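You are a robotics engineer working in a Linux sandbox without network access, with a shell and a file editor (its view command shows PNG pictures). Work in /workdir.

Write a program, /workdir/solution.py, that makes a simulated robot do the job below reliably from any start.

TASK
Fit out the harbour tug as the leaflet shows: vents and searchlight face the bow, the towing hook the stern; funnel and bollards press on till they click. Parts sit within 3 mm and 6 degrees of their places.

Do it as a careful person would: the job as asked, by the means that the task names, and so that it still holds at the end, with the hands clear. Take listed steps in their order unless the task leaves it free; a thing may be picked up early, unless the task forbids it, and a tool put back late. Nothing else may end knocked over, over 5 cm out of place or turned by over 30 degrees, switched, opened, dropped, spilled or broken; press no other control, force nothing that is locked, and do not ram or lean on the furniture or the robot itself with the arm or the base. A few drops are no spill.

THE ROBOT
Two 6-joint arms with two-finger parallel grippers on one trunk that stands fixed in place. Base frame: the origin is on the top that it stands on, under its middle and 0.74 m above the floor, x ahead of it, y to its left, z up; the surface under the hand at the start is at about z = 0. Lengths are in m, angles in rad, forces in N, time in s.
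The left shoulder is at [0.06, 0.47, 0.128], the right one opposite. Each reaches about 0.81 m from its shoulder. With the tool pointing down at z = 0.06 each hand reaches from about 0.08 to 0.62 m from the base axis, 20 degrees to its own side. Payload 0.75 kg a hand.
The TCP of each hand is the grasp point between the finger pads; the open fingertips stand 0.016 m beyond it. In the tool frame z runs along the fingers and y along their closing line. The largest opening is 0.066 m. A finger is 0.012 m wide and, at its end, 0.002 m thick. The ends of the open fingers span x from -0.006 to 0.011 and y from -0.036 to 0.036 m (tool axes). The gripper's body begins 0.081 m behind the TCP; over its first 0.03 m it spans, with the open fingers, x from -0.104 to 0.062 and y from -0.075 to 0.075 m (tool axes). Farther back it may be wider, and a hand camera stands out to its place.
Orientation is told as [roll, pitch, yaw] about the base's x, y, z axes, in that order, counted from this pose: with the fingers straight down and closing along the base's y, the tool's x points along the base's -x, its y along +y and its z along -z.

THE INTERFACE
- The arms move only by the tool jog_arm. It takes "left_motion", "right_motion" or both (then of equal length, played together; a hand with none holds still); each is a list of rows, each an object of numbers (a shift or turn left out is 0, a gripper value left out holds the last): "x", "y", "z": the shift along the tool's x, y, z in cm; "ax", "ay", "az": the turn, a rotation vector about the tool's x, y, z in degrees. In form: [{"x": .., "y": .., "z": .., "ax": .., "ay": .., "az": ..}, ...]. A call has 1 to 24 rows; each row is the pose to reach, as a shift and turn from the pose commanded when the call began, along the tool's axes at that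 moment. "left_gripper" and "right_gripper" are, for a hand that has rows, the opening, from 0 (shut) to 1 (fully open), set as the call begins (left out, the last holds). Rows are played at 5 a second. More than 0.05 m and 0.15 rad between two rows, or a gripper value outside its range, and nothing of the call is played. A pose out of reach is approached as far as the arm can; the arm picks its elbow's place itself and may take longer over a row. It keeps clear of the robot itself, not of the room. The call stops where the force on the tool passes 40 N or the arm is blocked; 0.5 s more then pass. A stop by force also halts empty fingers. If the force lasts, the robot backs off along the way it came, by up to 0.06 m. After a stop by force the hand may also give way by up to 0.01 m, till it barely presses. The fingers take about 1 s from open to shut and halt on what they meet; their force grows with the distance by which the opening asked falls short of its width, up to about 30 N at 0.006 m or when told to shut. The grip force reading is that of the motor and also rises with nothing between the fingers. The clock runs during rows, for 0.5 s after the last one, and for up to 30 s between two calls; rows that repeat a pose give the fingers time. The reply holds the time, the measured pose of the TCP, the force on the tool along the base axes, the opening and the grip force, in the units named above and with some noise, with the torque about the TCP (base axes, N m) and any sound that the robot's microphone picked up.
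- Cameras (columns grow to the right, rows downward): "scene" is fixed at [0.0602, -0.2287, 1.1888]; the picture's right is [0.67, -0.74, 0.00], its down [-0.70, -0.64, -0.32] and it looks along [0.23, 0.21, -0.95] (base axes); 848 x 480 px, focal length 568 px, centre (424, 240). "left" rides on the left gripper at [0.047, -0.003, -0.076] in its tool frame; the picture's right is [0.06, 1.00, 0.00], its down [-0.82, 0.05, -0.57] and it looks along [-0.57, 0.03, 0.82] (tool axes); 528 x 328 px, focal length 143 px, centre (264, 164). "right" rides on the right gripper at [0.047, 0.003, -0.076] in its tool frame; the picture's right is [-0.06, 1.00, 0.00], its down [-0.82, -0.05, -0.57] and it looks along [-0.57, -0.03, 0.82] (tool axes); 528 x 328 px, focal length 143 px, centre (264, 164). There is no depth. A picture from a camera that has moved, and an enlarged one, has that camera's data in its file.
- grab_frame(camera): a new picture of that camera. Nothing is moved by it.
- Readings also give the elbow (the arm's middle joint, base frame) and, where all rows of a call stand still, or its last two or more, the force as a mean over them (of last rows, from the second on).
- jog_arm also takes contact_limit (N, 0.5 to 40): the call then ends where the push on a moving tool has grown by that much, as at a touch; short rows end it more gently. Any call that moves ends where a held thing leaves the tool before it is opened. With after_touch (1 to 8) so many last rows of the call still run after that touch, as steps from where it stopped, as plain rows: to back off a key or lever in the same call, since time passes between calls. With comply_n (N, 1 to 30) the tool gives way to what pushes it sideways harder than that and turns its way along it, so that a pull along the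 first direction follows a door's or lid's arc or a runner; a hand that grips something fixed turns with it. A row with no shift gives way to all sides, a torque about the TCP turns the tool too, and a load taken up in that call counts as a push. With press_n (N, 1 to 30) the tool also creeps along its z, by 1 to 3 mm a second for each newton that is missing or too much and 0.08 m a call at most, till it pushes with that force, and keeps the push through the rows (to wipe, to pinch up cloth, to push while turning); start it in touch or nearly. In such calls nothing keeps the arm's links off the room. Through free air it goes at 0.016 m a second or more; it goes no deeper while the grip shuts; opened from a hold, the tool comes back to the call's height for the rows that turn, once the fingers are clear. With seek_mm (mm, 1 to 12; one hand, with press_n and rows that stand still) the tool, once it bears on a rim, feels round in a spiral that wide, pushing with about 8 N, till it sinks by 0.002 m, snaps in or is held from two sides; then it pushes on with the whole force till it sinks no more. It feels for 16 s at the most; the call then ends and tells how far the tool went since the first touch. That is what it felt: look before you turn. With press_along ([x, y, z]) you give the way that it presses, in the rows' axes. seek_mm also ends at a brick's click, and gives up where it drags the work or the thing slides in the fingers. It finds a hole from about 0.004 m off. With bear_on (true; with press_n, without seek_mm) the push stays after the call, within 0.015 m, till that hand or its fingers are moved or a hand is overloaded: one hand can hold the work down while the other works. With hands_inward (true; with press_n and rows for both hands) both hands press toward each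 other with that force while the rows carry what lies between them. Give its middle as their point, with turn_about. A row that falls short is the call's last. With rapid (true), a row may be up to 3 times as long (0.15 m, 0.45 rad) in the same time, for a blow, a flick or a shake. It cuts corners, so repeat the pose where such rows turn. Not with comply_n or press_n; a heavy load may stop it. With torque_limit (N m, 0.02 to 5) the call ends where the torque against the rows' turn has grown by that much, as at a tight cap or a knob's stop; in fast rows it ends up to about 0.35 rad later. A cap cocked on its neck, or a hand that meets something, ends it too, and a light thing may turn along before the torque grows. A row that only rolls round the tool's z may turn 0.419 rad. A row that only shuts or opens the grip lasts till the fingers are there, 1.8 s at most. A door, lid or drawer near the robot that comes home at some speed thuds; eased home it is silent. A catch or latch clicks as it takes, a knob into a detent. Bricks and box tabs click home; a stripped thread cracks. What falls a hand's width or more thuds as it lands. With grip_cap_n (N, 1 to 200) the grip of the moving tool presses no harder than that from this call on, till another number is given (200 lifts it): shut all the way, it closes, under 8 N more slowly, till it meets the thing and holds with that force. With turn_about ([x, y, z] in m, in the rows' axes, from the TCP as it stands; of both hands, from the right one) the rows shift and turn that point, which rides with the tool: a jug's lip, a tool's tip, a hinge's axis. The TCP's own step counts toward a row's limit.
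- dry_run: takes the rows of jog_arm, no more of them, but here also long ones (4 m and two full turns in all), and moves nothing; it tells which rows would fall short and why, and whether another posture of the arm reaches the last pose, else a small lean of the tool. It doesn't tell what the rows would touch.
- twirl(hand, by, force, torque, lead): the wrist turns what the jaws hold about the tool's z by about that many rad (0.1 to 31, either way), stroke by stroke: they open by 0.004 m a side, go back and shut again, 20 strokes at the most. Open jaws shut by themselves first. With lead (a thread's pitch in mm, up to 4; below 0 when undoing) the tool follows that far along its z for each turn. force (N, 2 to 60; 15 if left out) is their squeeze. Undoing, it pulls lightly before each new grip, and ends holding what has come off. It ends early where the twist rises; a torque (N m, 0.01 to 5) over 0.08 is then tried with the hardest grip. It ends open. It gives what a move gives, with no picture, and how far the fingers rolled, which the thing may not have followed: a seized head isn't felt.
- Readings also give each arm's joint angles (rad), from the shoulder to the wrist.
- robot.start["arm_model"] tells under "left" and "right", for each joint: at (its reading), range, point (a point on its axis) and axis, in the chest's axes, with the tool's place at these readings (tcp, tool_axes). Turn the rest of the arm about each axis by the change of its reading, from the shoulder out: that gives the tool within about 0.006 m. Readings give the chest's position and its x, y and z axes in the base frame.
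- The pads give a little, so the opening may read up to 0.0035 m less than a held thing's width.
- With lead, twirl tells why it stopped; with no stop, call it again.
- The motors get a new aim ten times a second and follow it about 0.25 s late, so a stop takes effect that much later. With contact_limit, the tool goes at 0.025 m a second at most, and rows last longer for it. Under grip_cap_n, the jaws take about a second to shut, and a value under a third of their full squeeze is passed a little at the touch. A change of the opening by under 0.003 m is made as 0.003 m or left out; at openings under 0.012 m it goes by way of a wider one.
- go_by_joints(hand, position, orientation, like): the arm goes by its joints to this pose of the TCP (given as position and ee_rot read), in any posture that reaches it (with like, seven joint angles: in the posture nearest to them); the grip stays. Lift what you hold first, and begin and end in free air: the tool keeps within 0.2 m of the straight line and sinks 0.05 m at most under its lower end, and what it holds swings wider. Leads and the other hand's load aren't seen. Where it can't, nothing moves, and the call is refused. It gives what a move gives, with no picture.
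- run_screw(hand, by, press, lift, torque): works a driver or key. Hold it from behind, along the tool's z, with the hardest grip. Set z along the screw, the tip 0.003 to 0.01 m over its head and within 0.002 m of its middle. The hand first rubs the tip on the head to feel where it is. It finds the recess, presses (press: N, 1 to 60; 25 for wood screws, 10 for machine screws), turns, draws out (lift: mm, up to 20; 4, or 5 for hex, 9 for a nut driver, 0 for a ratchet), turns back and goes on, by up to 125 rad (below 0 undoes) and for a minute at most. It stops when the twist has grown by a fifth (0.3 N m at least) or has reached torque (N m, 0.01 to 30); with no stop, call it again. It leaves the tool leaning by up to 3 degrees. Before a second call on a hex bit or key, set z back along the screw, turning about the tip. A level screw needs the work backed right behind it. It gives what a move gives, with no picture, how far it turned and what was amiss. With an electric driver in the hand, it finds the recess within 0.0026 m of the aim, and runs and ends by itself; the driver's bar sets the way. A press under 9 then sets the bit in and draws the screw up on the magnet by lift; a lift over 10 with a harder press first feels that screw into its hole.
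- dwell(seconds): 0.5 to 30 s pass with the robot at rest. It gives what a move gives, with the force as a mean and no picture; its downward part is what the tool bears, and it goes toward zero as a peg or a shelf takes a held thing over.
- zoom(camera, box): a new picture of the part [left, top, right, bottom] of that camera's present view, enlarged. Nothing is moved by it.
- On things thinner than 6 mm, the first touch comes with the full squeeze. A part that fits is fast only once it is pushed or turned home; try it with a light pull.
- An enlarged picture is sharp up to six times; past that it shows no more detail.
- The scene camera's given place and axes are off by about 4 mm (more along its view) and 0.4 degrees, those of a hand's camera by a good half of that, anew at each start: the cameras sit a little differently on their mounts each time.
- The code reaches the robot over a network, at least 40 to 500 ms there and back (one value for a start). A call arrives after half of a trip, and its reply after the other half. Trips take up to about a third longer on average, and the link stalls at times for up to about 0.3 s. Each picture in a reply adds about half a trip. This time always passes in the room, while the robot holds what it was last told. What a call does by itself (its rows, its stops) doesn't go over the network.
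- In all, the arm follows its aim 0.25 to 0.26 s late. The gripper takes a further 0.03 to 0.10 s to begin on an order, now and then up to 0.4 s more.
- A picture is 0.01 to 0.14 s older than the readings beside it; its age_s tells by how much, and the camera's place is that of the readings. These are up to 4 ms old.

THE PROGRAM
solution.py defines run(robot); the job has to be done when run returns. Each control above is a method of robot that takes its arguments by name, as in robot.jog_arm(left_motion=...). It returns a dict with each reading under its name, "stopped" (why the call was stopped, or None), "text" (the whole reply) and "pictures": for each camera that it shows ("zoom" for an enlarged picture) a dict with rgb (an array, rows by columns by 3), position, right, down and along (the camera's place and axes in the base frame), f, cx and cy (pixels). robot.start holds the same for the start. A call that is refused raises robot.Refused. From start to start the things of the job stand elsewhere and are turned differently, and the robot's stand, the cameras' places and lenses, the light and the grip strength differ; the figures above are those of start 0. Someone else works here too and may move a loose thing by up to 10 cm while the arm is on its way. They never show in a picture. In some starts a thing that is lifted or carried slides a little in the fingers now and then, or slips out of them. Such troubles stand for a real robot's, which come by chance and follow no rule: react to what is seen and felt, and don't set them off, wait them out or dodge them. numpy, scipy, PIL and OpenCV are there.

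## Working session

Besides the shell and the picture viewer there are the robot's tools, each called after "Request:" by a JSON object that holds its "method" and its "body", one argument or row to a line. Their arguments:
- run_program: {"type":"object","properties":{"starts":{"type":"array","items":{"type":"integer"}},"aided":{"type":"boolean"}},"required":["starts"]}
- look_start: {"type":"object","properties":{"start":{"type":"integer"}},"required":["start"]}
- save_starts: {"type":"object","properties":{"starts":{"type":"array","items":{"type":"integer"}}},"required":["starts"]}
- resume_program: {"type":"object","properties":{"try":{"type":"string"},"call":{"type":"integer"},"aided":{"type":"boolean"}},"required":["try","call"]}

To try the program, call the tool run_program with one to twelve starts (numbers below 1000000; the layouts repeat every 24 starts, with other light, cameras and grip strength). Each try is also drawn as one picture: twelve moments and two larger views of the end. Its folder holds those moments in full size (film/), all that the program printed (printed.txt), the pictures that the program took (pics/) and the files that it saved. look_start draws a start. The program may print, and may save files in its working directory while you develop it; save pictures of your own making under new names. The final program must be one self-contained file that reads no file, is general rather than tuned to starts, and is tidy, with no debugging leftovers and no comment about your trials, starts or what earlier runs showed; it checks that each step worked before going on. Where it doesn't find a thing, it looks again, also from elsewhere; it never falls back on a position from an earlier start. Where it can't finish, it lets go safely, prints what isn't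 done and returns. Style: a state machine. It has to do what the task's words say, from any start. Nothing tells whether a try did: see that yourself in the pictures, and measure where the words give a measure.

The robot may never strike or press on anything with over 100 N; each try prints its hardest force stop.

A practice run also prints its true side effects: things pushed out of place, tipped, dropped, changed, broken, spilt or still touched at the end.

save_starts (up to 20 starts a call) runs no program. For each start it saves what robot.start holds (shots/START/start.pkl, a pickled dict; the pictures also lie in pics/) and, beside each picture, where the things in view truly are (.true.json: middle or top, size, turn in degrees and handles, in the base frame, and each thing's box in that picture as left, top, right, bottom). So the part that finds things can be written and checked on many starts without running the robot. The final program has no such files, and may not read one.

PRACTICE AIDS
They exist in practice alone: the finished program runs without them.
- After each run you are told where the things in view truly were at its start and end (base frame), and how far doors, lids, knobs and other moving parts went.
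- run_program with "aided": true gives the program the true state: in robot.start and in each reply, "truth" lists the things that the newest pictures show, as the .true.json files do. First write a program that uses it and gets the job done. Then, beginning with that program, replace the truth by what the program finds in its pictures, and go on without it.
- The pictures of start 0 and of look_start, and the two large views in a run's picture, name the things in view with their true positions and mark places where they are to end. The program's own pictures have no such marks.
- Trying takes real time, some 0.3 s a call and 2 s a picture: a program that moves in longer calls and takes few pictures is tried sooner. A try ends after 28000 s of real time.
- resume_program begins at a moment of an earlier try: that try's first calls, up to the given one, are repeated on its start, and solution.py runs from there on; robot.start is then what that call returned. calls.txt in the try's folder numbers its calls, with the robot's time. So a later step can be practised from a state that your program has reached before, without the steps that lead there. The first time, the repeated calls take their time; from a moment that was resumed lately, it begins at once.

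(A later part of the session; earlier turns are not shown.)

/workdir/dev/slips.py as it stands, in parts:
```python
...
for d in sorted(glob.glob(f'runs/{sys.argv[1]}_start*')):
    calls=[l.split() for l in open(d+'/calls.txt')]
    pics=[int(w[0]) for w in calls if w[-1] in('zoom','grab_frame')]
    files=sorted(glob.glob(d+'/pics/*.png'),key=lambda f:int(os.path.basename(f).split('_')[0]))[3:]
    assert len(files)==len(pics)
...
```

```bash
cd /workdir; cat > dev/byc.py <<'EOF'
"""byc.py RUN_startK call0 call1 : sheet of the pictures between two calls -> t1.png"""
import glob, cv2, numpy as np, os, sys
d='runs/'+sys.argv[1]; a,b=map(int,sys.argv[2:4]); W=int(os.environ.get('W',340)); C=int(os.environ.get('C',5))
calls=[l.split() for l in open(d+'/calls.txt')]
pics=[(int(w[0]),w[1]) for w in calls if w[3] in('zoom','grab_frame')]
files=sorted(glob.glob(d+'/pics/*.png'),key=lambda f:int(os.path.basename(f).split('_')[0]))[3:]
ims=[]
for (k,t),f in zip(pics,files):
    if a<=k<=b:
        im=cv2.resize(cv2.imread(f),(W,int(W*328/528))); cv2.putText(im,f'c{k} {t}s {os.path.basename(f)[:-4]}',(3,14),0,.5,(0,255,255),1); ims.append(im)
while len(ims)%C: ims.append(ims[0]*0)
cv2.imwrite(os.environ.get('O','t1.png'),np.vstack([np.hstack(ims[i:i+C]) for i in range(0,len(ims),C)])); print(len(ims))
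EOF
for d in runs/060_start20*; do echo "$d dwell: $(grep -c dwell $d/calls.txt)"; done; awk '{printf "%s:%s ", $1, substr($4,1,2)} NR==260{exit}' runs/060_start2096/calls.txt; echo; grep -v "jog_arm$\|go_by_joints$\|zoom$\|grab_frame$" runs/060_start2093/calls.txt | head
```

```text
runs/060_start2088 dwell: 0
runs/060_start2089 dwell: 0
runs/060_start2090 dwell: 0
runs/060_start2091 dwell: 0
runs/060_start2092 dwell: 0
runs/060_start2093 dwell: 1
runs/060_start2094 dwell: 0
runs/060_start2095 dwell: 0
runs/060_start2096 dwell: 0
runs/060_start2097 dwell: 0
runs/060_start2098 dwell: 0
runs/060_start2099 dwell: 0
1:go 2:go 3:jo 4:jo 5:gr 6:gr 7:zo 8:zo 9:jo 10:zo 11:jo 12:zo 13:jo 14:zo 15:jo 16:zo 17:jo 18:zo 19:jo 20:zo 21:jo 22:zo 23:jo 24:zo 25:jo 26:zo 27:jo 28:gr 29:zo 30:zo 31:zo 32:zo 33:zo 34:zo 35:zo 36:zo 37:zo 38:zo 39:zo 40:zo 41:zo 42:zo 43:jo 44:gr 45:zo 46:zo 47:zo 48:zo 49:zo 50:jo 51:gr 52:zo 53:zo 54:zo 55:zo 56:zo 57:zo 58:jo 59:gr 60:zo 61:zo 62:zo 63:zo 64:zo 65:zo 66:zo 67:zo 68:zo 69:zo 70:jo 71:gr 72:zo 73:zo 74:zo 75:zo 76:zo 77:zo 78:zo 79:zo 80:zo 81:jo 82:gr 83:zo 84:zo 85:zo 86:zo 87:zo 88:zo 89:zo 90:zo 91:zo 92:jo 93:gr 94:zo 95:zo 96:zo 97:zo 98:zo 99:zo 100:zo 101:zo 102:zo 103:jo 104:jo 105:gr 106:zo 107:zo 108:zo 109:zo 110:zo 111:zo 112:zo 113:zo 114:zo 115:zo 116:zo 117:zo 118:jo 119:gr 120:zo 121:zo 122:zo 123:zo 124:zo 125:zo 126:zo 127:zo 128:jo 129:jo 130:jo 131:gr 132:zo 133:zo 134:zo 135:zo 136:zo 137:zo 138:zo 139:zo 140:jo 141:jo 142:jo 143:jo 144:zo 145:jo 146:jo 147:jo 148:jo 149:jo 150:jo 151:jo 152:jo 153:jo 154:zo 155:zo 156:jo 157:jo 158:jo 159:zo 160:jo 161:jo 162:jo 163:zo 164:zo 165:jo 166:jo 167:zo 168:jo 169:jo 170:jo 171:jo 172:jo 173:jo 174:jo 175:zo 176:zo 177:jo 178:jo 179:jo 180:jo 181:jo 182:zo 183:jo 184:jo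 185:jo 186:zo 187:zo 188:jo 189:jo 190:zo 191:jo 192:jo 193:jo 194:jo 195:jo 196:jo 197:jo 198:zo 199:zo 200:jo 201:jo 202:jo 203:jo 204:jo 205:zo 206:jo 207:jo 208:jo 209:zo 210:zo 211:jo 212:zo 213:jo 214:jo 215:jo 216:jo 217:jo 218:jo 219:jo 220:jo 221:zo 222:zo 223:jo 224:jo 225:jo 226:zo 227:jo 228:jo 229:jo 230:jo 231:zo 232:zo 233:jo 234:jo 235:zo 236:zo 237:zo 238:zo 239:jo 240:jo 241:jo 242:zo 243:zo 244:jo 245:zo 246:zo 247:jo 248:jo 249:jo 250:zo 251:jo 252:jo 253:jo 254:jo 255:jo 256:jo 257:jo 258:zo 259:zo 260:jo 
309 491.0 s dwell
```

```bash
cd /workdir && python3 dev/byc.py 060_start2096 144 262; O=t2.png python3 dev/byc.py 060_start2093 292 335; sed -n 292,335p runs/060_start2093/calls.txt | awk '{printf "%s:%s:%s ", $1,$2, substr($4,1,2)}'
```

```text
35
10
292:452.9:jo 293:454.3:jo 294:455.6:jo 295:457.8:jo 296:458.1:zo 297:458.7:zo 298:470.5:jo 299:475.7:jo 300:476.0:zo 301:477.9:jo 302:479.2:jo 303:480.4:jo 304:481.5:jo 305:482.6:jo 306:485.4:jo 307:487.0:jo 308:489.1:jo 309:491.0:dw 310:492.0:go 311:493.6:jo 312:494.7:go 313:498.4:jo 314:498.8:gr 315:499.3:zo 316:500.0:zo 317:500.6:zo 318:501.1:zo 319:509.1:jo 320:513.6:jo 321:513.9:zo 322:515.4:jo 323:517.1:jo 324:518.5:jo 325:519.8:jo 326:521.5:jo 327:522.6:go 328:523.7:go 329:532.7:jo 330:535.0:jo 331:535.3:zo 332:536.6:jo 333:538.1:jo 334:539.3:jo 335:542.0:jo 
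```

View /workdir/t1.png

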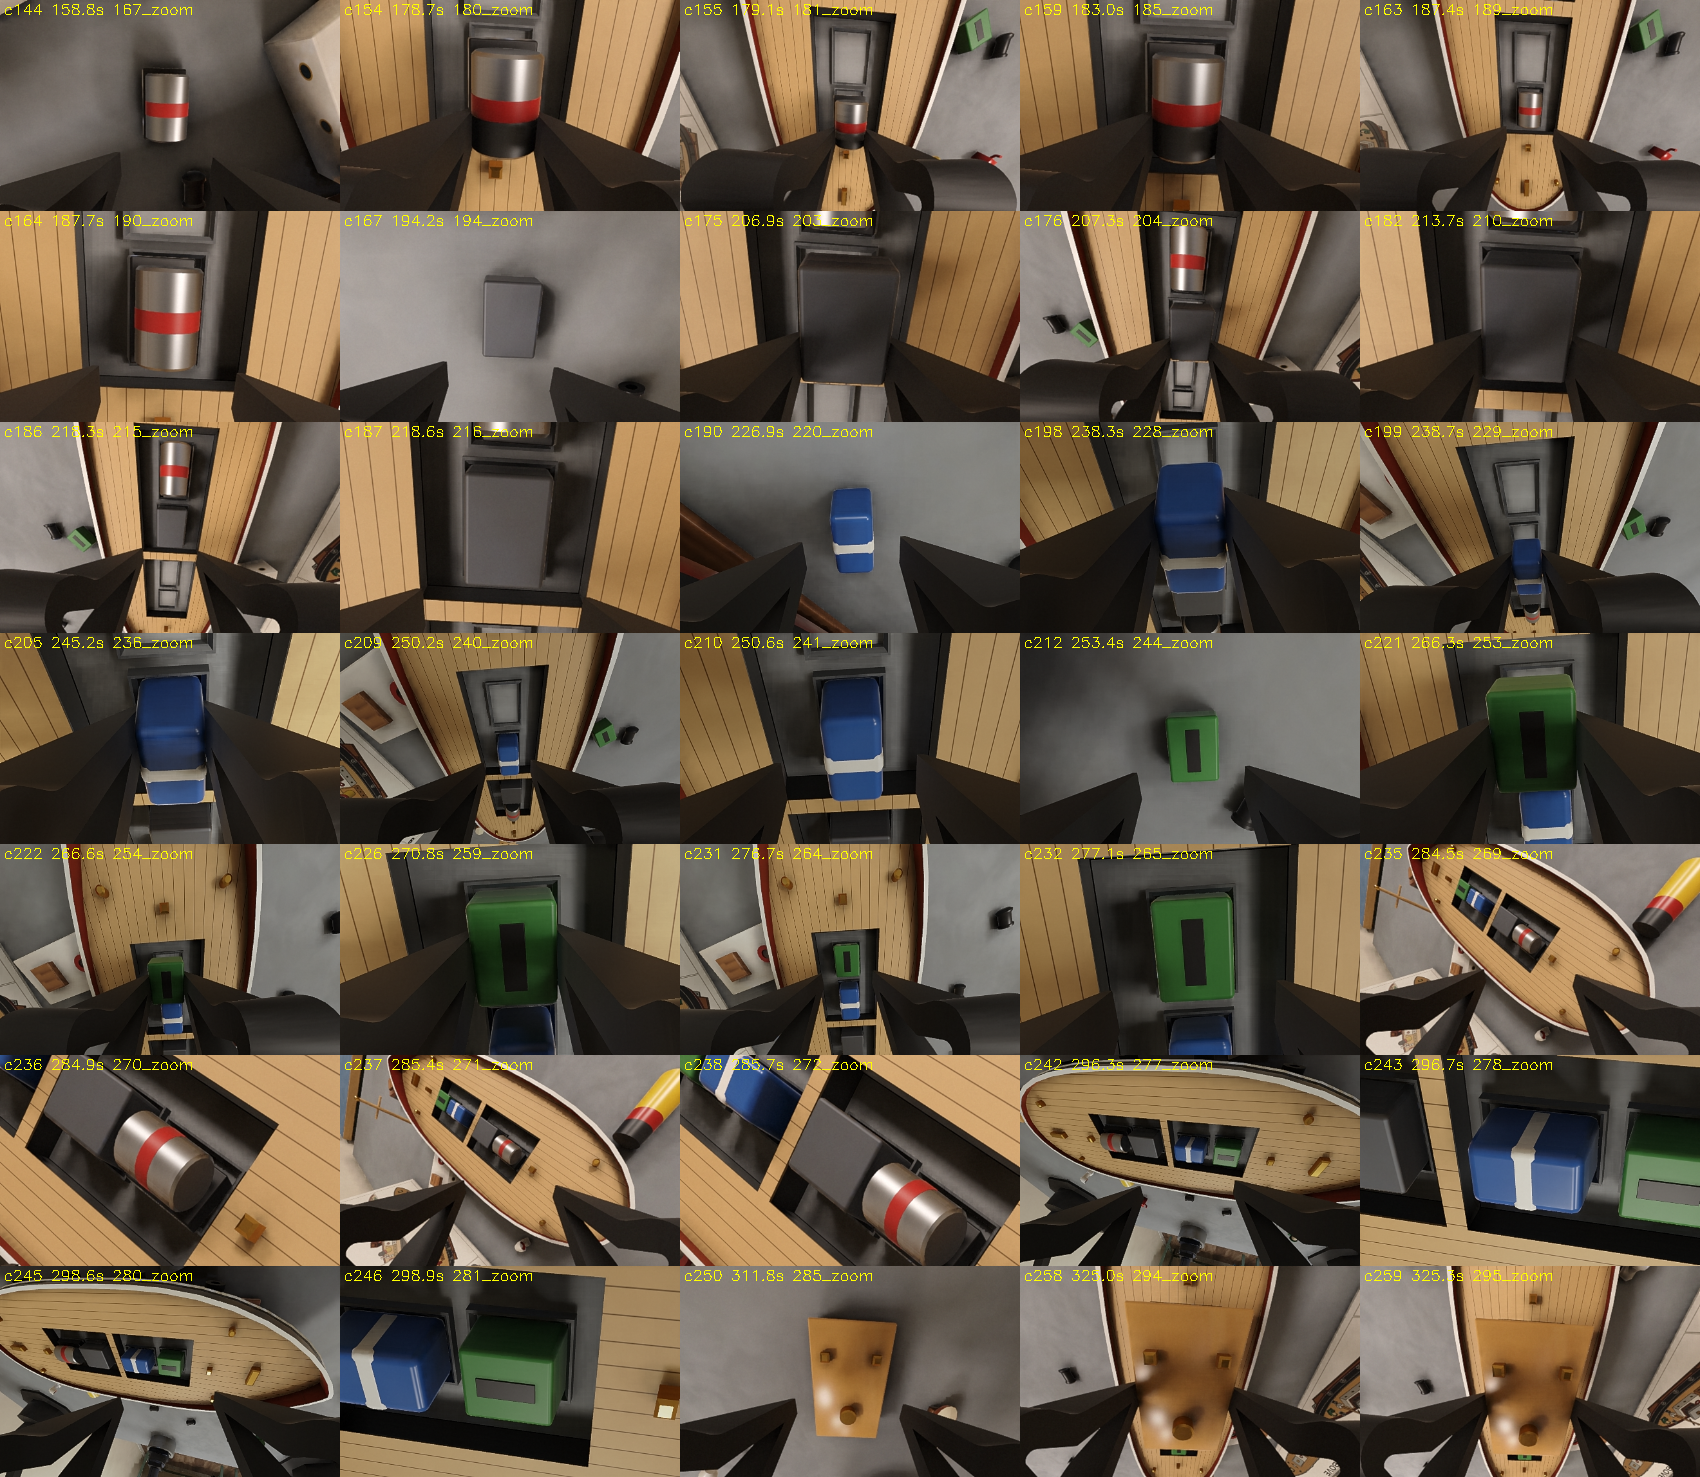

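View /workdir/t2.png

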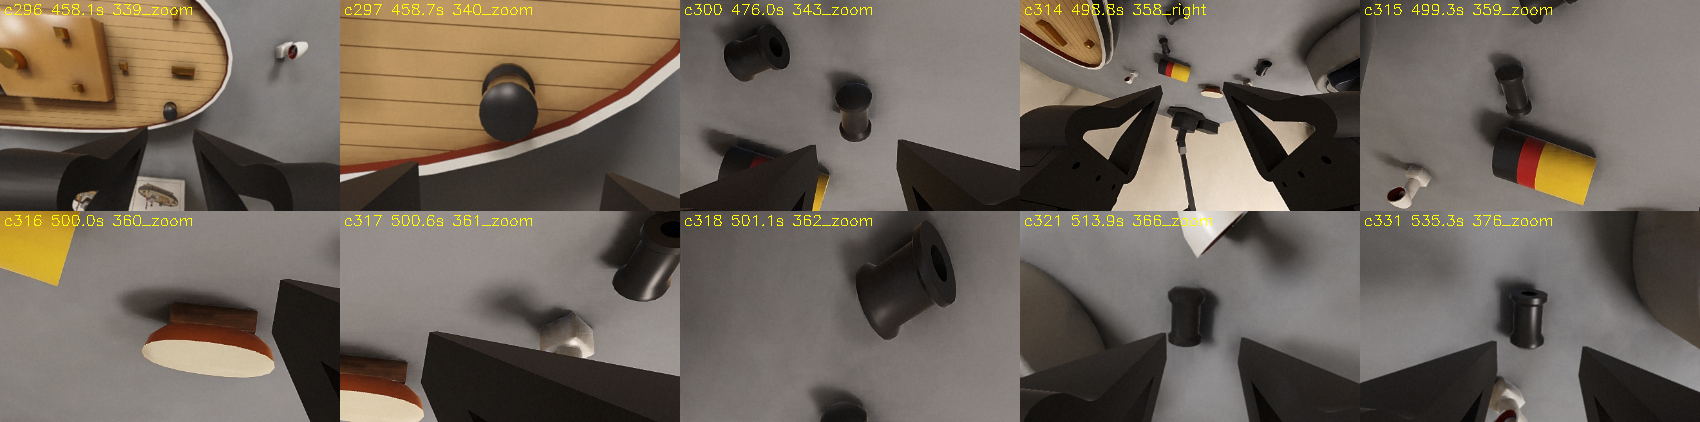

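```bash
cd /workdir && cat src/k_hand.py; cat dev/x2.py
```

```text
# ---------------------------------------------------------------- handling a part

GENTLE_GRIP, MOST_TURN = 7, 4.2 * DEG


def in_tool(grip, shift, turn):
    """The covariance of a held part's pose from deviations (mm, degrees) along and about the axes at the pads."""
    carry = adjoint(inverse(grip) @ PAD)
    return carry @ spread(shift, turn) @ carry.T


def go(arm, target, pace=0.02, **options):
    stopped = arm.slide(target, pace, **options)
    if stopped:
        raise Trouble(stopped)


def ease_to(arm, target, within, tries):
    """Takes the tool straight to a pose, and corrects what it misses by along the base's axes."""
    for _ in range(tries):
        go(arm, target, 0.012)
        if (np.abs(arm.pose()[:3, 3] - target[:3, 3]) < np.array(within) * MM).all():
            break


def go_above(site, access, shift, opening=None):
    travel(site, access.arm, access.arm.chain.solve(shifted(access.tool, shift))[0], opening)


def back_off(site, arm):
    """Takes a hand that was stopped into free air by the roomiest way."""
    here, room, choices = arm.pose(), Room(site.solids()), []
    arm.adrift = False
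    for way in (UP, unit(UP - here[:3, 2]), -here[:3, 2]):
        if arm.straight(here, shifted(here, 0.05 * way)) is not None:
            tools = frames(here[:3, 3] + np.outer([0.01, 0.02, 0.035, 0.05], way), here[:3, :3])
            choices.append((room.for_hand(tools, arm.opening()).sum(), way))
    if choices and here[2, 3] < 0.28:
        arm.slide(shifted(here, 0.05 * max(choices, key=lambda choice: choice[0])[1]))
    arm.take_up()
    if arm.aim_guessed:
        park(site, arm)


def holds(arm, width):
    return abs(arm.opening() - width + 0.5 * MM) < max(4 * MM, 0.12 * width) and arm.opening() > 2.5 * MM


def is_empty(arm, width):
    return arm.opening() < max(min(width - 6 * MM, 0.5 * width), 2.5 * MM)


def grasp(access, thing, width):
    """Closes the fingers on a part; tells whether they hold it."""
    arm = access.arm
    if abs(arm.opening() - access.opening) > 1.5 * MM:
        arm.set_fingers(access.opening)
    go(arm, shifted(access.tool, 0.012 * unit(access.empty)))
    go(arm, access.tool, 0.012)
    short = arm.pose()[:3, 3] - access.tool[:3, 3]
    if short @ unit(access.empty) > 7 * MM:
        return False
    if (np.abs(short) > [1.5 * MM, 1.5 * MM, 1.2 * MM]).any():
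        ease_to(arm, access.tool, (1.5, 1.5, 1.2), 2)
    for _ in range(2):
        if apply(arm.pose(), hand_at(access.opening))[:, 2].min() < 5 * MM and arm.pushes_down() > 8:
            go(arm, shifted(arm.pose(), 1.5 * MM * UP))
    missed = to_twist(inverse(access.tool @ PAD) @ arm.pose() @ PAD) * [1, 0, 1, 0, 1, 0]
    arm.set_fingers(0.0, GENTLE_GRIP)
    arm.set_fingers(0.0)
    thing.grip = PAD @ inverse(from_twist(missed)) @ inverse(PAD) @ access.grip
    return holds(arm, width)


def study_grip(site, arm):
    """Finds in a picture how the part sits in the fingers; gives the fit, or None if it can't be made out."""
    thing = arm.load
    shot = site.rig.shoot(arm.side, apply(arm.pose() @ thing.grip, thing.model.box), 0.012)
    search, best = Search(site, shot, [thing]), None

    def fit_near(grip, shift, turn):
        cov = in_tool(grip, shift, turn)
        return search.judge(thing.kind, locate(thing.model, search.view, shot.tool() @ grip, cov, 3.0, 3000))

    for margin, *doubt in ((0.0, (0.7, 0.4, 0.7), (1, 1.5, 1)), (0.04, (3, 0.6, 3), (2, 9, 2)), (0.1, (5, 1, 5), (6, 20, 6))):
        if not best or best.support < 0.55 or margin < 0.1:
            fit = fit_near(thing.grip, *doubt)
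            fit.traced -= 50 * gap(shot.tool() @ thing.grip, fit.pose)[1]
            best = fit if not best or fit.support > best.support + margin and fit.traced > best.traced else best
    for swing in (45, -45, 80, -80):
        if best.support < 0.62:
            fit = fit_near(PAD @ frame(axes=rot_y(swing * DEG)) @ inverse(PAD) @ thing.grip, (3, 0.6, 3), (2, 10, 2))
            best = fit if fit.support > max(best.support, 0.4) + 0.15 and fit.score > 1.5 * best.score + 10 else best
    if best.support < 0.42:
        return None
    thing.grip = inverse(shot.tool()) @ best.pose
    return best


def study_ground(site, arm, slot):
    """Where pictures show a slot to be, by the hull and by the part that bears the slot."""
    hull = site.learn_from_hull(site.rig.zoom(arm.side, np.array([264, 110]), 0.67))
    seen = np.eye(4) if hull is None else hull @ inverse(site.hull())
    if slot.bearer:
        bearer = slot.bearer.thing
        search, T = Search(site, site.rig.shoot(arm.side, bearer.corners(), 0.008), [bearer]), seen @ bearer.pose
        doubt = level_doubt(T, 1.3, 0.4, 0.3, 1) + search.shot.wobble(T)
        fit = search.judge(bearer.kind, locate(bearer.model, search.view, T, doubt, 3.0, 1500))
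        if fit.support > 0.55 and fit.shown > 0.25 and gap(T, fit.pose)[0] < (1 + 6 * fit.shown) * MM:
            return fit.pose @ slot.place
        if fit.support < 0.4 < fit.shown:
            site.doubt_fitted()
    return seen @ site.place_of(slot)


def bear_down(arm, target, force, pace=0.01, rest=0):
    """Lowers the tool toward a pose and pushes down with a force; tells how far above the pose it stays."""
    path = arm.straight(arm.pose(), target)
    if path is None:
        raise Trouble("the way leaves the arm's reach")
    stopped = arm.follow(np.r_[path, path[-1:]], pace, push=-force * UP, rest=rest)
    if stopped:
        raise Trouble(stopped)
    return arm.pose()[2, 3] - target[2, 3]


def touch_top(arm, slot, tool):
    """Sets the shut fingertips on a part, again if they land so far off its middle that they would cock it."""
    for _ in range(3):
        ease_to(arm, shifted(tool, (slot.kind.entry + 3 * MM) * UP), (0.8, 0.8, 1.5), 3)
        bear_down(arm, tool, 4.0)
        if slot.clicked or np.linalg.norm((arm.pose() - tool)[:2, 3]) < 1.5 * MM:
            break


def press_home(arm, slot, most):
    """Pushes straight down, harder each time, till a click is heard or the force reads as high as it may."""
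    here, force = arm.pose(), 9
    while force < (34 if slot.kind.clicks else 14) and not slot.clicked and arm.pushes_down() < most:
        bear_down(arm, frame([*here[:2, 3], arm.pose()[2, 3] - 0.5 * MM], here[:3, :3]), force, 0.012, 2)
        force += 4 if arm.pushes_down() < 27 else 2


def rise_over(seat, pose, model):
    """How far the highest corner of a part's underside stands above its seat."""
    return apply(inverse(seat) @ pose, model.box[::2])[:, 2].max()


class Hunch:
    """Where, beside the place that the pictures gave, a seat may truly lie."""

    STEP, CATCH = 0.25 * MM, 1.1 * MM

    def __init__(self):
        self.offsets = np.stack(np.meshgrid(*[np.arange(-20, 21) * self.STEP] * 2, [0.0], indexing="ij"), -1)[:, :, 0]
        squares = (self.offsets ** 2).sum(-1)
        self.odds = np.exp(-0.5 * squares / (0.8 * MM) ** 2) + 0.04 * np.exp(-0.5 * squares / (2 * MM) ** 2)

    def best(self):
        return self.offsets.reshape(-1, 3)[cv2.GaussianBlur(self.odds, (0, 0), 0.7 * self.CATCH / self.STEP).argmax()]

    def rule_out(self, offset):
        self.odds *= 1 - 0.85 / (1 + (np.linalg.norm((self.offsets - offset)[..., :2], axis=-1) / self.CATCH) ** 6)


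def try_seat(site, arm, slot, seat, hunch, force):
    """Lowers the held part once where its seat most likely is; tells whether it went all the way down."""
    thing, entry = arm.load, arm.load.kind.entry
    tool = shifted(seat, hunch.best()) @ inverse(thing.grip)
    ease_to(arm, shifted(tool, (entry + 3.5 * MM) * UP), (0.6, 0.6, 1.5), 3)
    left = bear_down(arm, shifted(tool, max(0.3 * entry, entry - 6 * MM) * UP), 2.5)
    offset, sank = (arm.pose() @ thing.grip - seat)[:3, 3], left < min(0.7 * entry, 6 * MM) - 2.6 * MM
    if sank:
        here = arm.pose()
        bear_down(arm, frame([*here[:2, 3], tool[2, 3]], here[:3, :3]), force, rest=2 * thing.kind.clicks)
        study_grip(site, arm)
        if slot.clicked or rise_over(seat, arm.pose() @ thing.grip, thing.model) < min(0.45 * entry, 3.5 * MM):
            return True
    hunch.rule_out(offset)
    here = arm.pose()
    go(arm, shifted(here, (entry + 4 * MM - apply(inverse(seat) @ here @ thing.grip, thing.model.box)[:, 2].min()) * UP))
    return False


def take_up_play(arm, home):
    """Eases a seated part toward its place on the hull, so that the play of stacked joints doesn't add up."""
    off = (home - arm.pose() @ arm.load.grip)[:3, 3] * [1, 1, 0]
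    if np.linalg.norm(off) > 1.2 * MM:
        tool = shifted(arm.pose(), np.clip(off, -2 * MM, 2 * MM))
        ease_to(arm, shifted(tool, 1.5 * MM * UP), (0.6, 0.6, 1.2), 3)
        bear_down(arm, tool, 3.0)


def misplacement(kind, seat, pose):
    """The shift and the angle by which a part is off its seat, allowing for its equal turns."""
    low = np.minimum(kind.model.centre, [np.inf, np.inf, 0.02])
    shift = apply(pose, low) - apply(seat, low)
    if kind.turns == ROUND:
        return shift, np.arccos(min(seat[:3, 2] @ pose[:3, 2], 1))
    return shift, min(gap(seat @ equal, pose)[1] for equal in kind.equals)


def mishaps(kind):
    """The ways in which a part may have missed its seat: raised, on a rim, or turned on its stud; and the doubt about each."""
    yield frame(0.4 * kind.entry * UP), (1.5, 0.4 * kind.entry / MM, 4.0, 4.0)
    if kind.entry < 6 * MM:
        for way in spin(2, np.arange(4) * np.pi / 2)[:, :, 0]:
            length = np.abs(way) @ kind.model.size
            edge, tilt = frame(-length / 2 * way), from_twist(np.r_[0, 0, 0, 4 * MM / length * np.cross(way, UP)])
            yield shifted(edge @ tilt @ inverse(edge), 1.5 * MM * way), (1.2, 0.6, 1.5, 2.0)
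    elif kind.turns < ROUND and kind.model.size[0] < 0.03:
        for turn in (6 * DEG, -6 * DEG):
            yield frame(axes=rot_z(turn)), (0.5, 0.3, 0.5, 2.0)


def study_seated(site, shot, thing, seat):
    """Fits a part at its seat and about it; gives the best fit, which tells whether the part is in its place."""
    search, kind, fits = Search(site, shot, [thing]), thing.kind, []
    for mishap, doubt in [(np.eye(4), (0.5, 0.3, 0.5, 2.0)), *mishaps(kind)]:
        T = seat @ mishap
        fits.append(search.judge(kind, locate(kind.model, search.view, T, level_doubt(T, *doubt) + shot.wobble(T), 3.0, 2500)))
    needed = fits[0].support + (0.12 if fits[0].support > 0.6 else 0.04)
    best = max((fit for fit in fits if fit.support > needed and fit.traced > fits[0].traced),
               key=lambda fit: fit.support, default=fits[0])
    search.vote(thing, seat, level_doubt(seat, 1, 0.5, 1, 2))
    shift, turn = misplacement(kind, seat, best.pose)
    sight = unit(apply(seat, kind.model.centre) - shot.pose()[:3, 3])
    across, along = np.linalg.norm(np.cross(shift, sight)), abs(shift @ sight)
    near = across < np.clip(0.3 * kind.entry, 1.7 * MM, 2.4 * MM) and along < 3.5 * MM and turn < MOST_TURN
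    best.seated = best.support > 0.5 and near and thing.votes.argmax() == 0
    return best


def on_its_stud(kind, seat, pose):
    """Whether a part has entered its seat the right way round, so that a push can take it home."""
    shift, turn = misplacement(kind, seat, pose)
    tilt = np.arccos(min(seat[:3, 2] @ pose[:3, 2], 1))
    on_the_rim = tilt > (12 if kind.entry > 6 * MM else 5.5) * DEG or shift[2] > kind.entry - MM
    return not on_the_rim and np.linalg.norm(shift[:2]) < 3 * MM and turn < np.hypot(tilt, 0.8 * MOST_TURN)


def seen_aslant(site, arm, thing):
    """Whether a hand's camera has a clear, slanting view of a part from where it is."""
    camera = Camera({**site.rig.wide[arm.side], "rgb": np.empty(site.rig.shapes[arm.side][::-1])}, site.rig.eye(arm.side),
                    site.solids([thing]) + [(solid, arm.pose()) for solid in finger_solids(arm.opening())])
    sight = thing.middle() - camera.pose[:3, 3]
    return (np.linalg.norm(sight) < 0.25 and unit(sight)[2] > -0.85 and unit(sight) @ camera.pose[:3, 2] > 0.75
            and camera.sees(thing.skin()).mean() > 0.7)
# seat hypotheses on saved pictures: hits with the part present / absent
from off import *
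import collections
res=collections.defaultdict(list)
for run in sys.argv[1:]:
  for f in sorted(glob.glob(f'/workdir/runs/{run}/d/*_verify.pkl')):
    d=load(f)
    if d['cam']=='scene': continue
    site=osite(d); K={s.kind.name:s.kind for s in site.slots}; shot=OShot(d)
    TH={}
    for n,p,c,s,g,cur in d['things']:
        if s is not None:
            t=Thing(K[n],p,c); t.slot=site.slots[s]; t.slot.thing=t; site.things.append(t); TH[s]=t
    site.greys={d['cam']:np.array([120.,120,120])}
    search=DeckSearch(site,shot,DECK*MM-.004,())
    nxt=[s for s in site.slots if not s.thing][:4]
    for slot in nxt:
        T=site.place_of(slot); fit=search.confirm(slot.kind,T,level_doubt(T,1,.5,1,4))
        if fit.shown>.6: res[slot.kind.name,'absent'].append((plain(fit) and likely(fit),fit.support))
    t=TH.get(d['slot'])
    if t:
        site.things.remove(t); slot=t.slot; slot.thing=None; search=DeckSearch(site,shot,DECK*MM-.004,())
        T=site.place_of(slot); fit=search.confirm(slot.kind,T,level_doubt(T,1,.5,1,4))
        if fit.shown>.6: res[slot.kind.name,'there'].append((plain(fit) and likely(fit),fit.support))
for k in sorted(res):
    a=np.array(res[k],float); print(k,len(a),'hits',int(a[:,0].sum()),'sup',a[:,1].min().round(2),a[:,1].max().round(2))
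```

```bash
cd /workdir && W=760 C=2 python3 dev/pp.py 060_start2096 185 190 270 272; grep -n "def drive_motor" -A14 src/d_things.py src/d_with_kit.py; grep -n "BAY_FLOOR" src/d_things.py; sed -n 151,260p src/c_view.py
```

```text
src/d_things.py:90:def drive_motor(length=34.3, width=22, plate=7, diameter=21, drum=30, axle=17.3, band=6, saddle=27.5, saddle_width=15.5):
src/d_things.py-91-    ends = [(-drum / 2, diameter - 2), (1 - drum / 2, diameter), (drum / 2 - 1, diameter), (drum / 2, diameter - 2)]
src/d_things.py-92-    return Model([block(length, width, 0, plate, "black", 0.6), block(saddle, saddle_width, plate, 10, "black", crease=0),
src/d_things.py-93-                  turned(ends, "steel", place=along_x(axle), crease=0.3),
src/d_things.py-94-                  turned([(-band / 2, diameter + 0.3), (band / 2, diameter + 0.3)], "red", place=along_x(axle))])
src/d_things.py-95-
src/d_things.py-96-
src/d_things.py-97-def engine_casing(length=92, width=58, height=36, rounding=1.2, funnel=20, vent=-24, vent_side=18, port=25, pitch=23):
src/d_things.py-98-    return Model([block(length, width, 0, height, "ochre", rounding), pin(14, height, 10, funnel)]
src/d_things.py-99-                 + [stud(6, 6, height, 8, vent, side * vent_side) for side in (1, -1)],
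src/d_things.py-100-                 portholes(width, np.arange(-1.5, 2) * pitch, port, 7.2))
src/d_things.py-101-
src/d_things.py-102-
src/d_things.py-103-def deckhouse(length=92, width=58, height=42, rounding=1.3, tenon=16, tenon_length=24, tenon_width=28, buoy=-28,
src/d_things.py-104-              outside=18.7, inside=9.7, port=29.7, pitch=30.6):
4:DECK, BAY_FLOOR = 78.0, 64.0
56:    deck = [prism(clipped(plan + 2 * corners[:, :2], low, high), BAY_FLOOR, DECK) for low, high in (
60:        (12, (0.72, 0.45)), (25, (0.85, 0.73)), (45, (0.96, 0.97)), (BAY_FLOOR, (1.0, 1.05)))])
def refine(model, views, start, cov, reaches=(8, 4, 3), step=4.0, prior=None):
    """Draws a model's edges onto those of the pictures; cov is the doubt about the prior pose."""
    T, prior = start, start if prior is None else prior
    stiffness = np.linalg.inv(cov)
    fit = Fit(T, cov)
    for reach in reaches:
        traces = [(view, view.outline(model, T, step)) for view in views]
        traces = [(view, trace) for view, trace in traces if len(trace.at) > 3]
        if not traces:
            return Fit(T, cov)
        found = [view.crossings(trace, max(reach, 3)) for view, trace in traces]
        offset, strength = (np.concatenate(part) for part in zip(*found))
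        J = np.concatenate([view.jacobian(trace) for view, trace in traces])
        weight = np.concatenate([trace.weight for _, trace in traces])
        away, twist = to_twist(inverse(prior) @ T), np.zeros(6)
        for width in np.geomspace(reach / 2, max(reach / 5, 0.7), 6):
            likely = strength * np.exp(-0.5 * ((offset - (J @ twist)[:, None]) / width) ** 2)
            total = likely.sum(1)
            aim = (likely * offset).sum(1) / np.maximum(total, 1e-9)
            trust = weight * total / (total + 0.2) * min(1, step / 12) / width ** 2
            info = (J.T * trust) @ J
            twist = np.linalg.solve(info + stiffness, (J.T * trust) @ aim - stiffness @ away)
        T = T @ from_twist(twist)
        near = (strength * np.exp(-0.5 * ((offset - (J @ twist)[:, None]) / 1.2) ** 2)).max(1)
        fit = Fit(T, np.linalg.inv(info + stiffness), weight @ near / weight.sum(), len(weight))
    return fit


def guesses(model, view, T, cov, budget=6000, keep=3):
    """The poses, within the doubt about T, at which the model's edges meet most of the picture's."""
    trace = view.outline(model, T, 4.0)
    if len(trace.at) > 160:
        trace = view.outline(model, T, len(trace.at) / 35)
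    if len(trace.at) < 8:
        return [], 0.0
    root = np.linalg.cholesky(cov)
    pull = view.jacobian(trace) @ root
    power, ways = np.linalg.eigh(pull.T @ pull / len(pull))
    sways, ways = np.sqrt(np.maximum(power[:1:-1], 1e-9)), root @ ways[:, :1:-1]
    step = 2.0
    while np.prod(2 * (3 * sways // step) + 1) > 2 * budget:
        step *= 1.2
    grid = np.stack(np.meshgrid(*[np.arange(-(3 * s // step), 3 * s // step + 1) * step / s for s in sways]), -1)
    grid = grid.reshape(-1, len(sways))
    grid = grid[np.linalg.norm(grid, axis=1) < 3.3]
    twists = grid @ ways.T
    moves = frames(twists[:, :3], Rotation.from_rotvec(twists[:, 3:]).as_matrix())
    scores = view.edge_scores(trace, trace.local @ moves @ inverse(trace.local), 2 * int(0.8 * step + 0.5) + 1)
    scores = scores - 0.006 * (grid ** 2).sum(1)
    found = []
    while len(found) < keep and scores.max() > (0.8 * found[0][0] if found else -1):
        k = scores.argmax()
        found.append((scores[k], T @ moves[k]))
        scores[np.linalg.norm((grid - grid[k]) * sways, axis=1) < 2.5 * step] = -2
    return [(score, pose) for score, pose in found], step


def locate(model, view, T, cov, step=4.0, budget=6000):
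    """Fits a model near the pose T, searching as widely as the doubt about it asks."""
    found, coarse = guesses(model, view, T, cov, budget)
    reaches = [int(reach) for reach in np.geomspace(max(2.5 * coarse, 6), 3, 3 + (coarse > 3))]
    fits = [refine(model, [view], pose, cov, reaches, step, T) for _, pose in found]
    return max(fits, key=lambda fit: fit.support, default=Fit(T, cov))
```

View /workdir/t1.png

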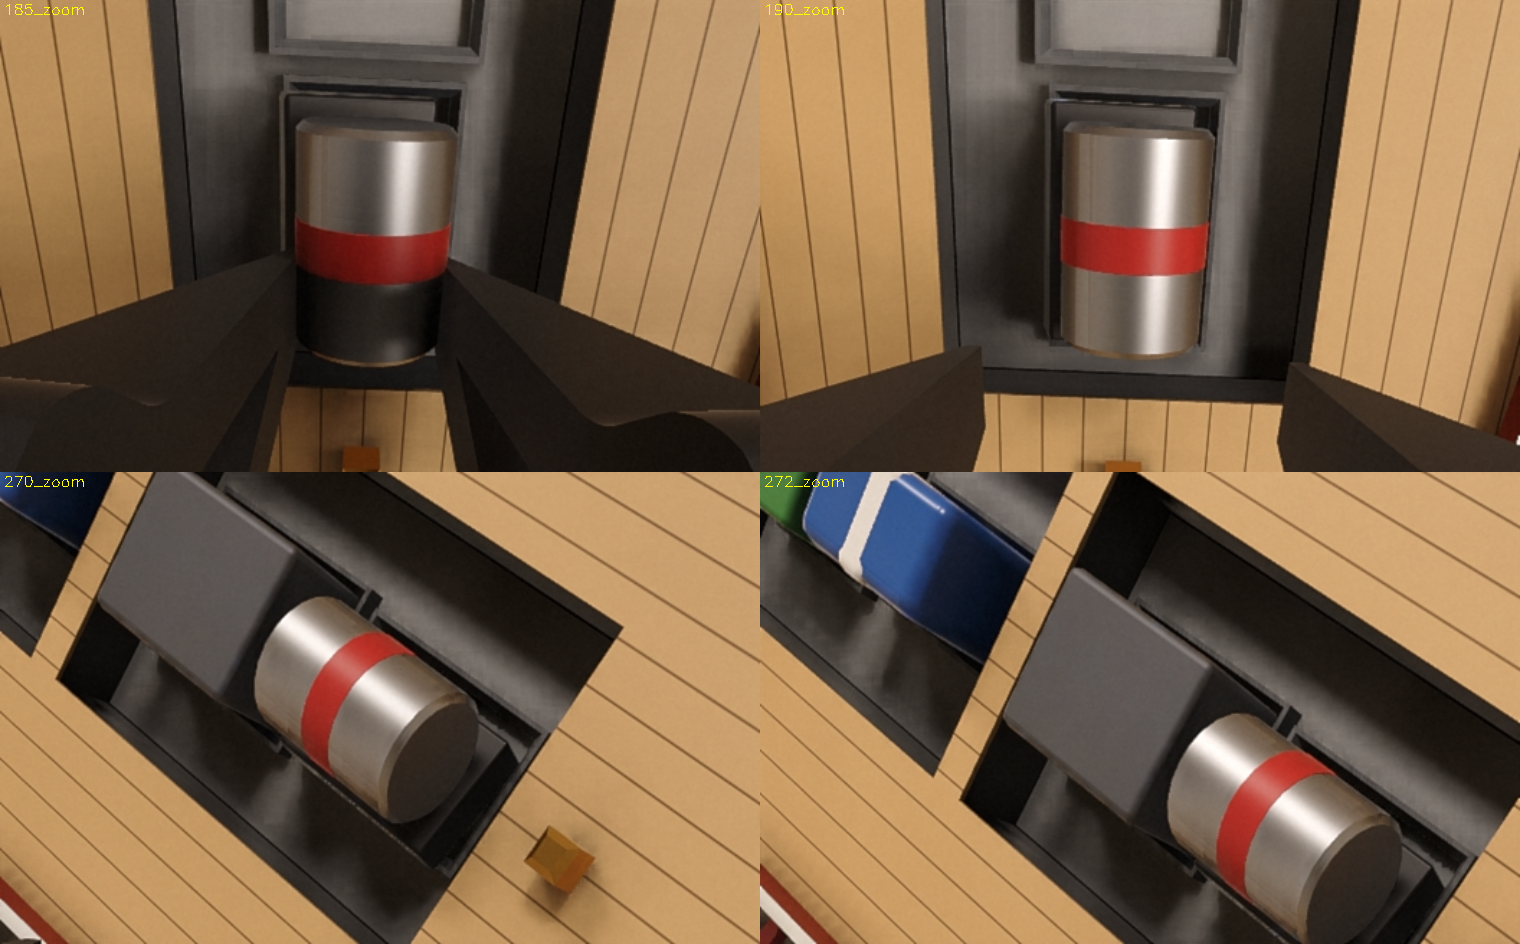

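```bash
cd /workdir && cat dev/off.py; sed -n 1,200p dev/log.py | cut -c1-260; ls -d runs/*/d | wc -l; ls -d runs/*/d | cut -d/ -f2 | cut -d_ -f1 | uniq -c | tr '\n' ' '; cat runs/060_start2096/pics/190_zoom.json
```

```text
# offline stand-ins for Site / Shot from saved pictures
from refit import *
import time
SLOTS=kit_slots(); KINDS=list(dict.fromkeys(s.kind for s in SLOTS)); KIND={k.name:k for k in KINDS}
KIND['tug searchlight']=KIND['searchlight']; KIND['deck bollard']=KIND['bollard']
class FakeRobot:
    def __init__(s,st): s.start=st
RIG=Rig(FakeRobot(load("/workdir/shots/0/start.pkl")),print)
class OShot:
    def __init__(s,f):
        s.d=d=load(f) if isinstance(f,str) else f; s.name=f; s.camera=d['cam']; s.view=View(d); s.arm=RIG.arms.get(s.camera); s.opening=d['opening']
        s.postures={RIG.arms[h]:p for h,p in d['arms']}
    def tool(s): return s.d['tool']
    def pose(s): return s.d['est']
    def wobble(s,T): return Shot.wobble(s,T)
    def doubt(s,T): A=adjoint(inverse(T)); return A@s.d['doubt0']@A.T+Shot.wobble(s,T)
def osite(d):
    site=Site(RIG); site.hull_start=d['hull']; site.leaflet=d['leaflet']; return site
G={}; exec(open('/workdir/dev/ck.py').read())
Job.g=Job.hear
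def ck(run,n=None):
    fs=sorted(glob.glob(f'/workdir/runs/{run}*/ck/[0-9]*.pkl')); f=fs[-1] if n is None else [f for f in fs if int(os.path.basename(f)[:4])==n][-1]
    return load_ck(None,f)[0]


# ---- development logging
import pickle,os,time,traceback
exec(open('/workdir/dev/ck.py').read())
np.set_printoptions(precision=1,suppress=True,linewidth=200)
LOGF=open('log.txt','w'); T0=time.time(); G={}; MOVES=[]; EVENTS=[]
def log(*a): print(f"{G['rig'].reading['time'] if 'rig' in G else 0:6.1f}",*a,file=LOGF,flush=True)
def event(*a): EVENTS.append(f"{G['rig'].reading['time']:.0f}s "+' '.join(map(str,a))); log('EVENT',*a)
def tw(A,B): return to_twist(inverse(A)@B)*np.r_[[1e3]*3,[1/DEG]*3]
def btw(A,B): return np.r_[(B[:3,3]-A[:3,3])*1e3,Rotation.from_matrix(B[:3,:3]@A[:3,:3].T).as_rotvec()/DEG]
def wrapf(name,after,holder=None):
    f=getattr(holder,name) if holder else globals()[name]
    def g(*a,**k):
        r=f(*a,**k); after(r,*a,**k); return r
    setattr(holder,name,g) if holder else globals().__setitem__(name,g)
def _shot(r,s,rig,camera,picture):
    G['n']=n=s.n=G.get('n',0)+1; site=G['site']; job=G['job']
    os.makedirs('d',exist_ok=True); d=dict(picture); d['rgb']=cv2.imencode('.jpg',picture['rgb'],[cv2.IMWRITE_JPEG_QUALITY,97])[1]
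    d.update(cam=camera,est=s.pose(),tool=s.tool() if s.arm else None,opening=s.opening if s.arm else None,hull=site.hull() if site.hull_start is not None else None,leaflet=site.leaflet,
      arms=[(a.side,p) for a,p in s.postures.items()],doubt0=s.reach(np.eye(4))@rig.errors.cov@s.reach(np.eye(4)).T,state=G.get('state'),slot=site.slots.index(job.slot) if job.slot else None,seat=job.seat,
      things=[(t.kind.name,t.pose,t.cov,site.slots.index(t.slot) if t.slot else None,t.grip if t.holder else None,t is job.thing) for t in site.things])
    pickle.dump(d,open(f"d/{n:03d}_{G.get('state')}.pkl",'wb'))
wrapf('__init__',_shot,Shot)
def _call(r,s,control,**k):
    G['calls']=G.get('calls',0)+1
    if r.get('stopped'): log('   STOP',control,r['stopped'])
    for l in r.get('text','').split('\n'):
        if l.startswith('heard') or l and not l.startswith(('time','left','right','chest','stop')) and control not in('zoom','grab_frame'):
            log('   TEXT',l)
            if 'thud' in l: event('thud in',G.get('state'),G['job'].thing.kind.name if G['job'].thing else '')
wrapf('call',_call,Rig)
_follow=Arm.follow
def follow(s,path,pace=.04,push=None,*a,**k):
    q0,a0=s.told_joints(),s.motors.solve(s.aim)[0]; r=_follow(s,path,pace,push,*a,**k); P=np.atleast_2d(path)
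    MOVES.append(dict(side=s.side,t=s.rig.reading['time'],q0=q0,a0=a0,path=P-s.rig.errors.of_joints(s,P),q=s.told_joints(),aim=s.motors.solve(s.aim)[0],push=push,pace=pace,stopped=r,state=G.get('state'),load=bool(s.load),force=s.rig.reading[s.side+'_force']))
    if G.get('state') in VERBOSE: log('      move',btw(s.chain.pose(P[-1]),s.pose()),f"push {-push[2]:.0f}" if push is not None else '',s.rig.reading[s.side+'_force'] if push is not None else '')
    return r
Arm.follow=follow; VERBOSE=('pick','insert','set_down','press','shove')
def fs(f): return 'None' if f is None else f'sup{f.support:.2f} n{f.count} tint{f.tinted:.2f} sh{f.shown:.2f} s{f.score:.0f}'
def _confirm(f,s,kind,T,cov):
    if G.get('voting'): return
    if G.get('state') in ('verify','align','press') or G.get('state')=='approach' and T is G['job'].thing.pose: log(f'   #{s.shot.n} confirm',kind.name,fs(f),btw(T,f.pose))
wrapf('confirm',_confirm,Search)
_vote=Search.vote
def vote(s,thing,T,cov):
    G['voting']=1; _vote(s,thing,T,cov); G['voting']=0
    if thing.votes.argmax(): event(f'   #{s.shot.n} FACING',thing.kind.name,(thing.votes-thing.votes[0]).round())
Search.vote=vote
_sg=study_grip
def study_grip(site,arm):
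    g=arm.load.grip; f=_sg(site,arm); log(f"   #{G['n']} grip",fs(f),tw(PAD,arm.load.grip@inverse(g)@PAD),'w',round(arm.opening()*1e3,1))
    if f is None: event('grip not seen',arm.load.kind.name,G['n'])
    return f
_lh=Site.learn_from_hull
def lh(s,shot):
    A=inverse(shot.pose())@s.hull(); r=_lh(s,shot)
    if r is None: log(f'   #{shot.n} hull not fitted')
    elif shot.arm:
        p=frame(shot.tool()[:3,3]); log(f'   #{shot.n} hull surprise',btw(p,r@inverse(shot.pose()@A)@p),'rest',btw(p,r@inverse(s.hull())@p))
    return r
Site.learn_from_hull=lh
wrapf('grasp',lambda r,access,thing,width:(log if r else event)('   grasp',r,thing.kind.name,f'w {access.arm.opening()*1e3:.1f} of {width*1e3:.1f}'))
wrapf('bear_down',lambda r,arm,target,force,*a,**k:log(f'   bear {force} left {r*1e3:.1f}',*(['at',btw(G['job'].seat,arm.pose()@arm.load.grip)] if arm.load else [])))
wrapf('add',lambda r,s,t:log(f"   #{G['n']} found",t.kind.name,(t.middle()*1e3).round(),f'up{t.pose[2,2]:.1f} sh{t.shown:.2f}',t.sure),Site)
wrapf('try_seat',lambda r,site,arm,slot,seat,hunch,force:log('   TRY',arm.load.kind.name,r,G['job'].pecks,btw(seat,arm.pose()@arm.load.grip),f'rise {rise_over(seat,arm.pose()@arm.load.grip,arm.load.model)*1e3:.1f} lean {np.arccos(min(-arm.pose()[2,2],1))/DEG:.
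wrapf('press_home',lambda r,arm,slot,most:(log if slot.clicked else event)('   click',slot.clicked,slot.kind.name,f'F {arm.pushes_down():.0f}'))
wrapf('hear',lambda r,s,snapped:(log if snapped else event)('   HEAR',snapped,G.get('state')),Job)
wrapf('study_ground',lambda r,site,arm,slot:log('   ground',btw(site.place_of(slot),r)))
wrapf('study_seated',lambda r,site,shot,thing,seat:(log if r.seated else event)(f'   #{shot.n} seated',r.seated,thing.kind.name,fs(r),btw(seat,r.pose),'v',(thing.votes-thing.votes[0]).round()[1:]))
def acc(m,a): return f"{np.arccos(min(-a.tool[2,2],1))/DEG:.0f}d o{(a.opening-m.width)*1000:.0f} c{a.cost:.1f}{' side' if len(a.loaded)>1 else ''}" if a else '-'
def step(job,state):
    G['state']=state.__name__; m=job.move
    if state.__name__ in CHECK: save_ck(job,state.__name__,f"ck/{G.get('calls',0):04d}_{state.__name__}.pkl")
    log(state.__name__,f"@{G.get('calls',0)}",*([job.thing.kind.name,m.arm.side,f"w{m.width*1e3:.0f} [{acc(m,m.take)} sk{gap(m.take.tool@m.take.grip,m.thing.pose)[1]/DEG:.0f}|{acc(m,m.leave)}]",'seat' if m.target and m.target.seated else 'stage',(job.thing.mid
    if state.__name__ in ('look_about','give_up','shove','mend','feel','find_dropped'): event(state.__name__,job.thing.kind.name if job.thing else '')
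    return state()
def finish(job):
    pickle.dump(MOVES,open('moves.pkl','wb')); open('events.txt','w').write('\n'.join(EVENTS)+'\n'); print('fitted',sum(bool(s.thing) for s in job.site.slots),'time',job.rig.reading['time'],'real',round(time.time()-T0),'cpu',round(time.process_time()))
def begin(robot):
    if robot.start['time']>0.5:
        job,G['first'],G['calls']=load_ck(robot,open('/workdir/dev/resume.txt').read().strip())
    else:
        job=Job(robot); G['first']='wake'; os.makedirs('ck',exist_ok=True); pickle.dump(dict(robot.start),open('ck/start.pkl','wb'))
    G.update(job=job,rig=job.rig,site=job.site); return job
CHECK=('choose','align','survey','recover','look_about','verify','search_deck')
_tp=take_up_play
def take_up_play(arm,home):
    a=btw(home,arm.pose()@arm.load.grip); _tp(arm,home); log('   PLAY',arm.load.kind.name,a[:3],btw(home,arm.pose()@arm.load.grip)[:3])
Job.g=Job.hear
239
      1 004       1 005       1 006       1 007       2 008       4 010       1 011       4 012       3 014       3 016       1 017       1 018       1 019       1 020       9 021       3 022      12 024      12 025      12 026      12 027      12 028      12 029      12 030      12 031       1 033      12 034      12 035       6 036       1 038       2 047       6 048       6 049      12 050      12 051      12 052       2 054       4 055      12 056       4 057       2 058 {"position": [0.3707, 0.0613, 0.2215], "right": [-0.9985, -0.0491, 0.0251], "down": [-0.0349, 0.914, 0.4041], "along": [-0.0429, 0.4026, -0.9143], "f": 613.1, "cx": 259.7, "cy": 379.6, "age_s": 0.026}
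```

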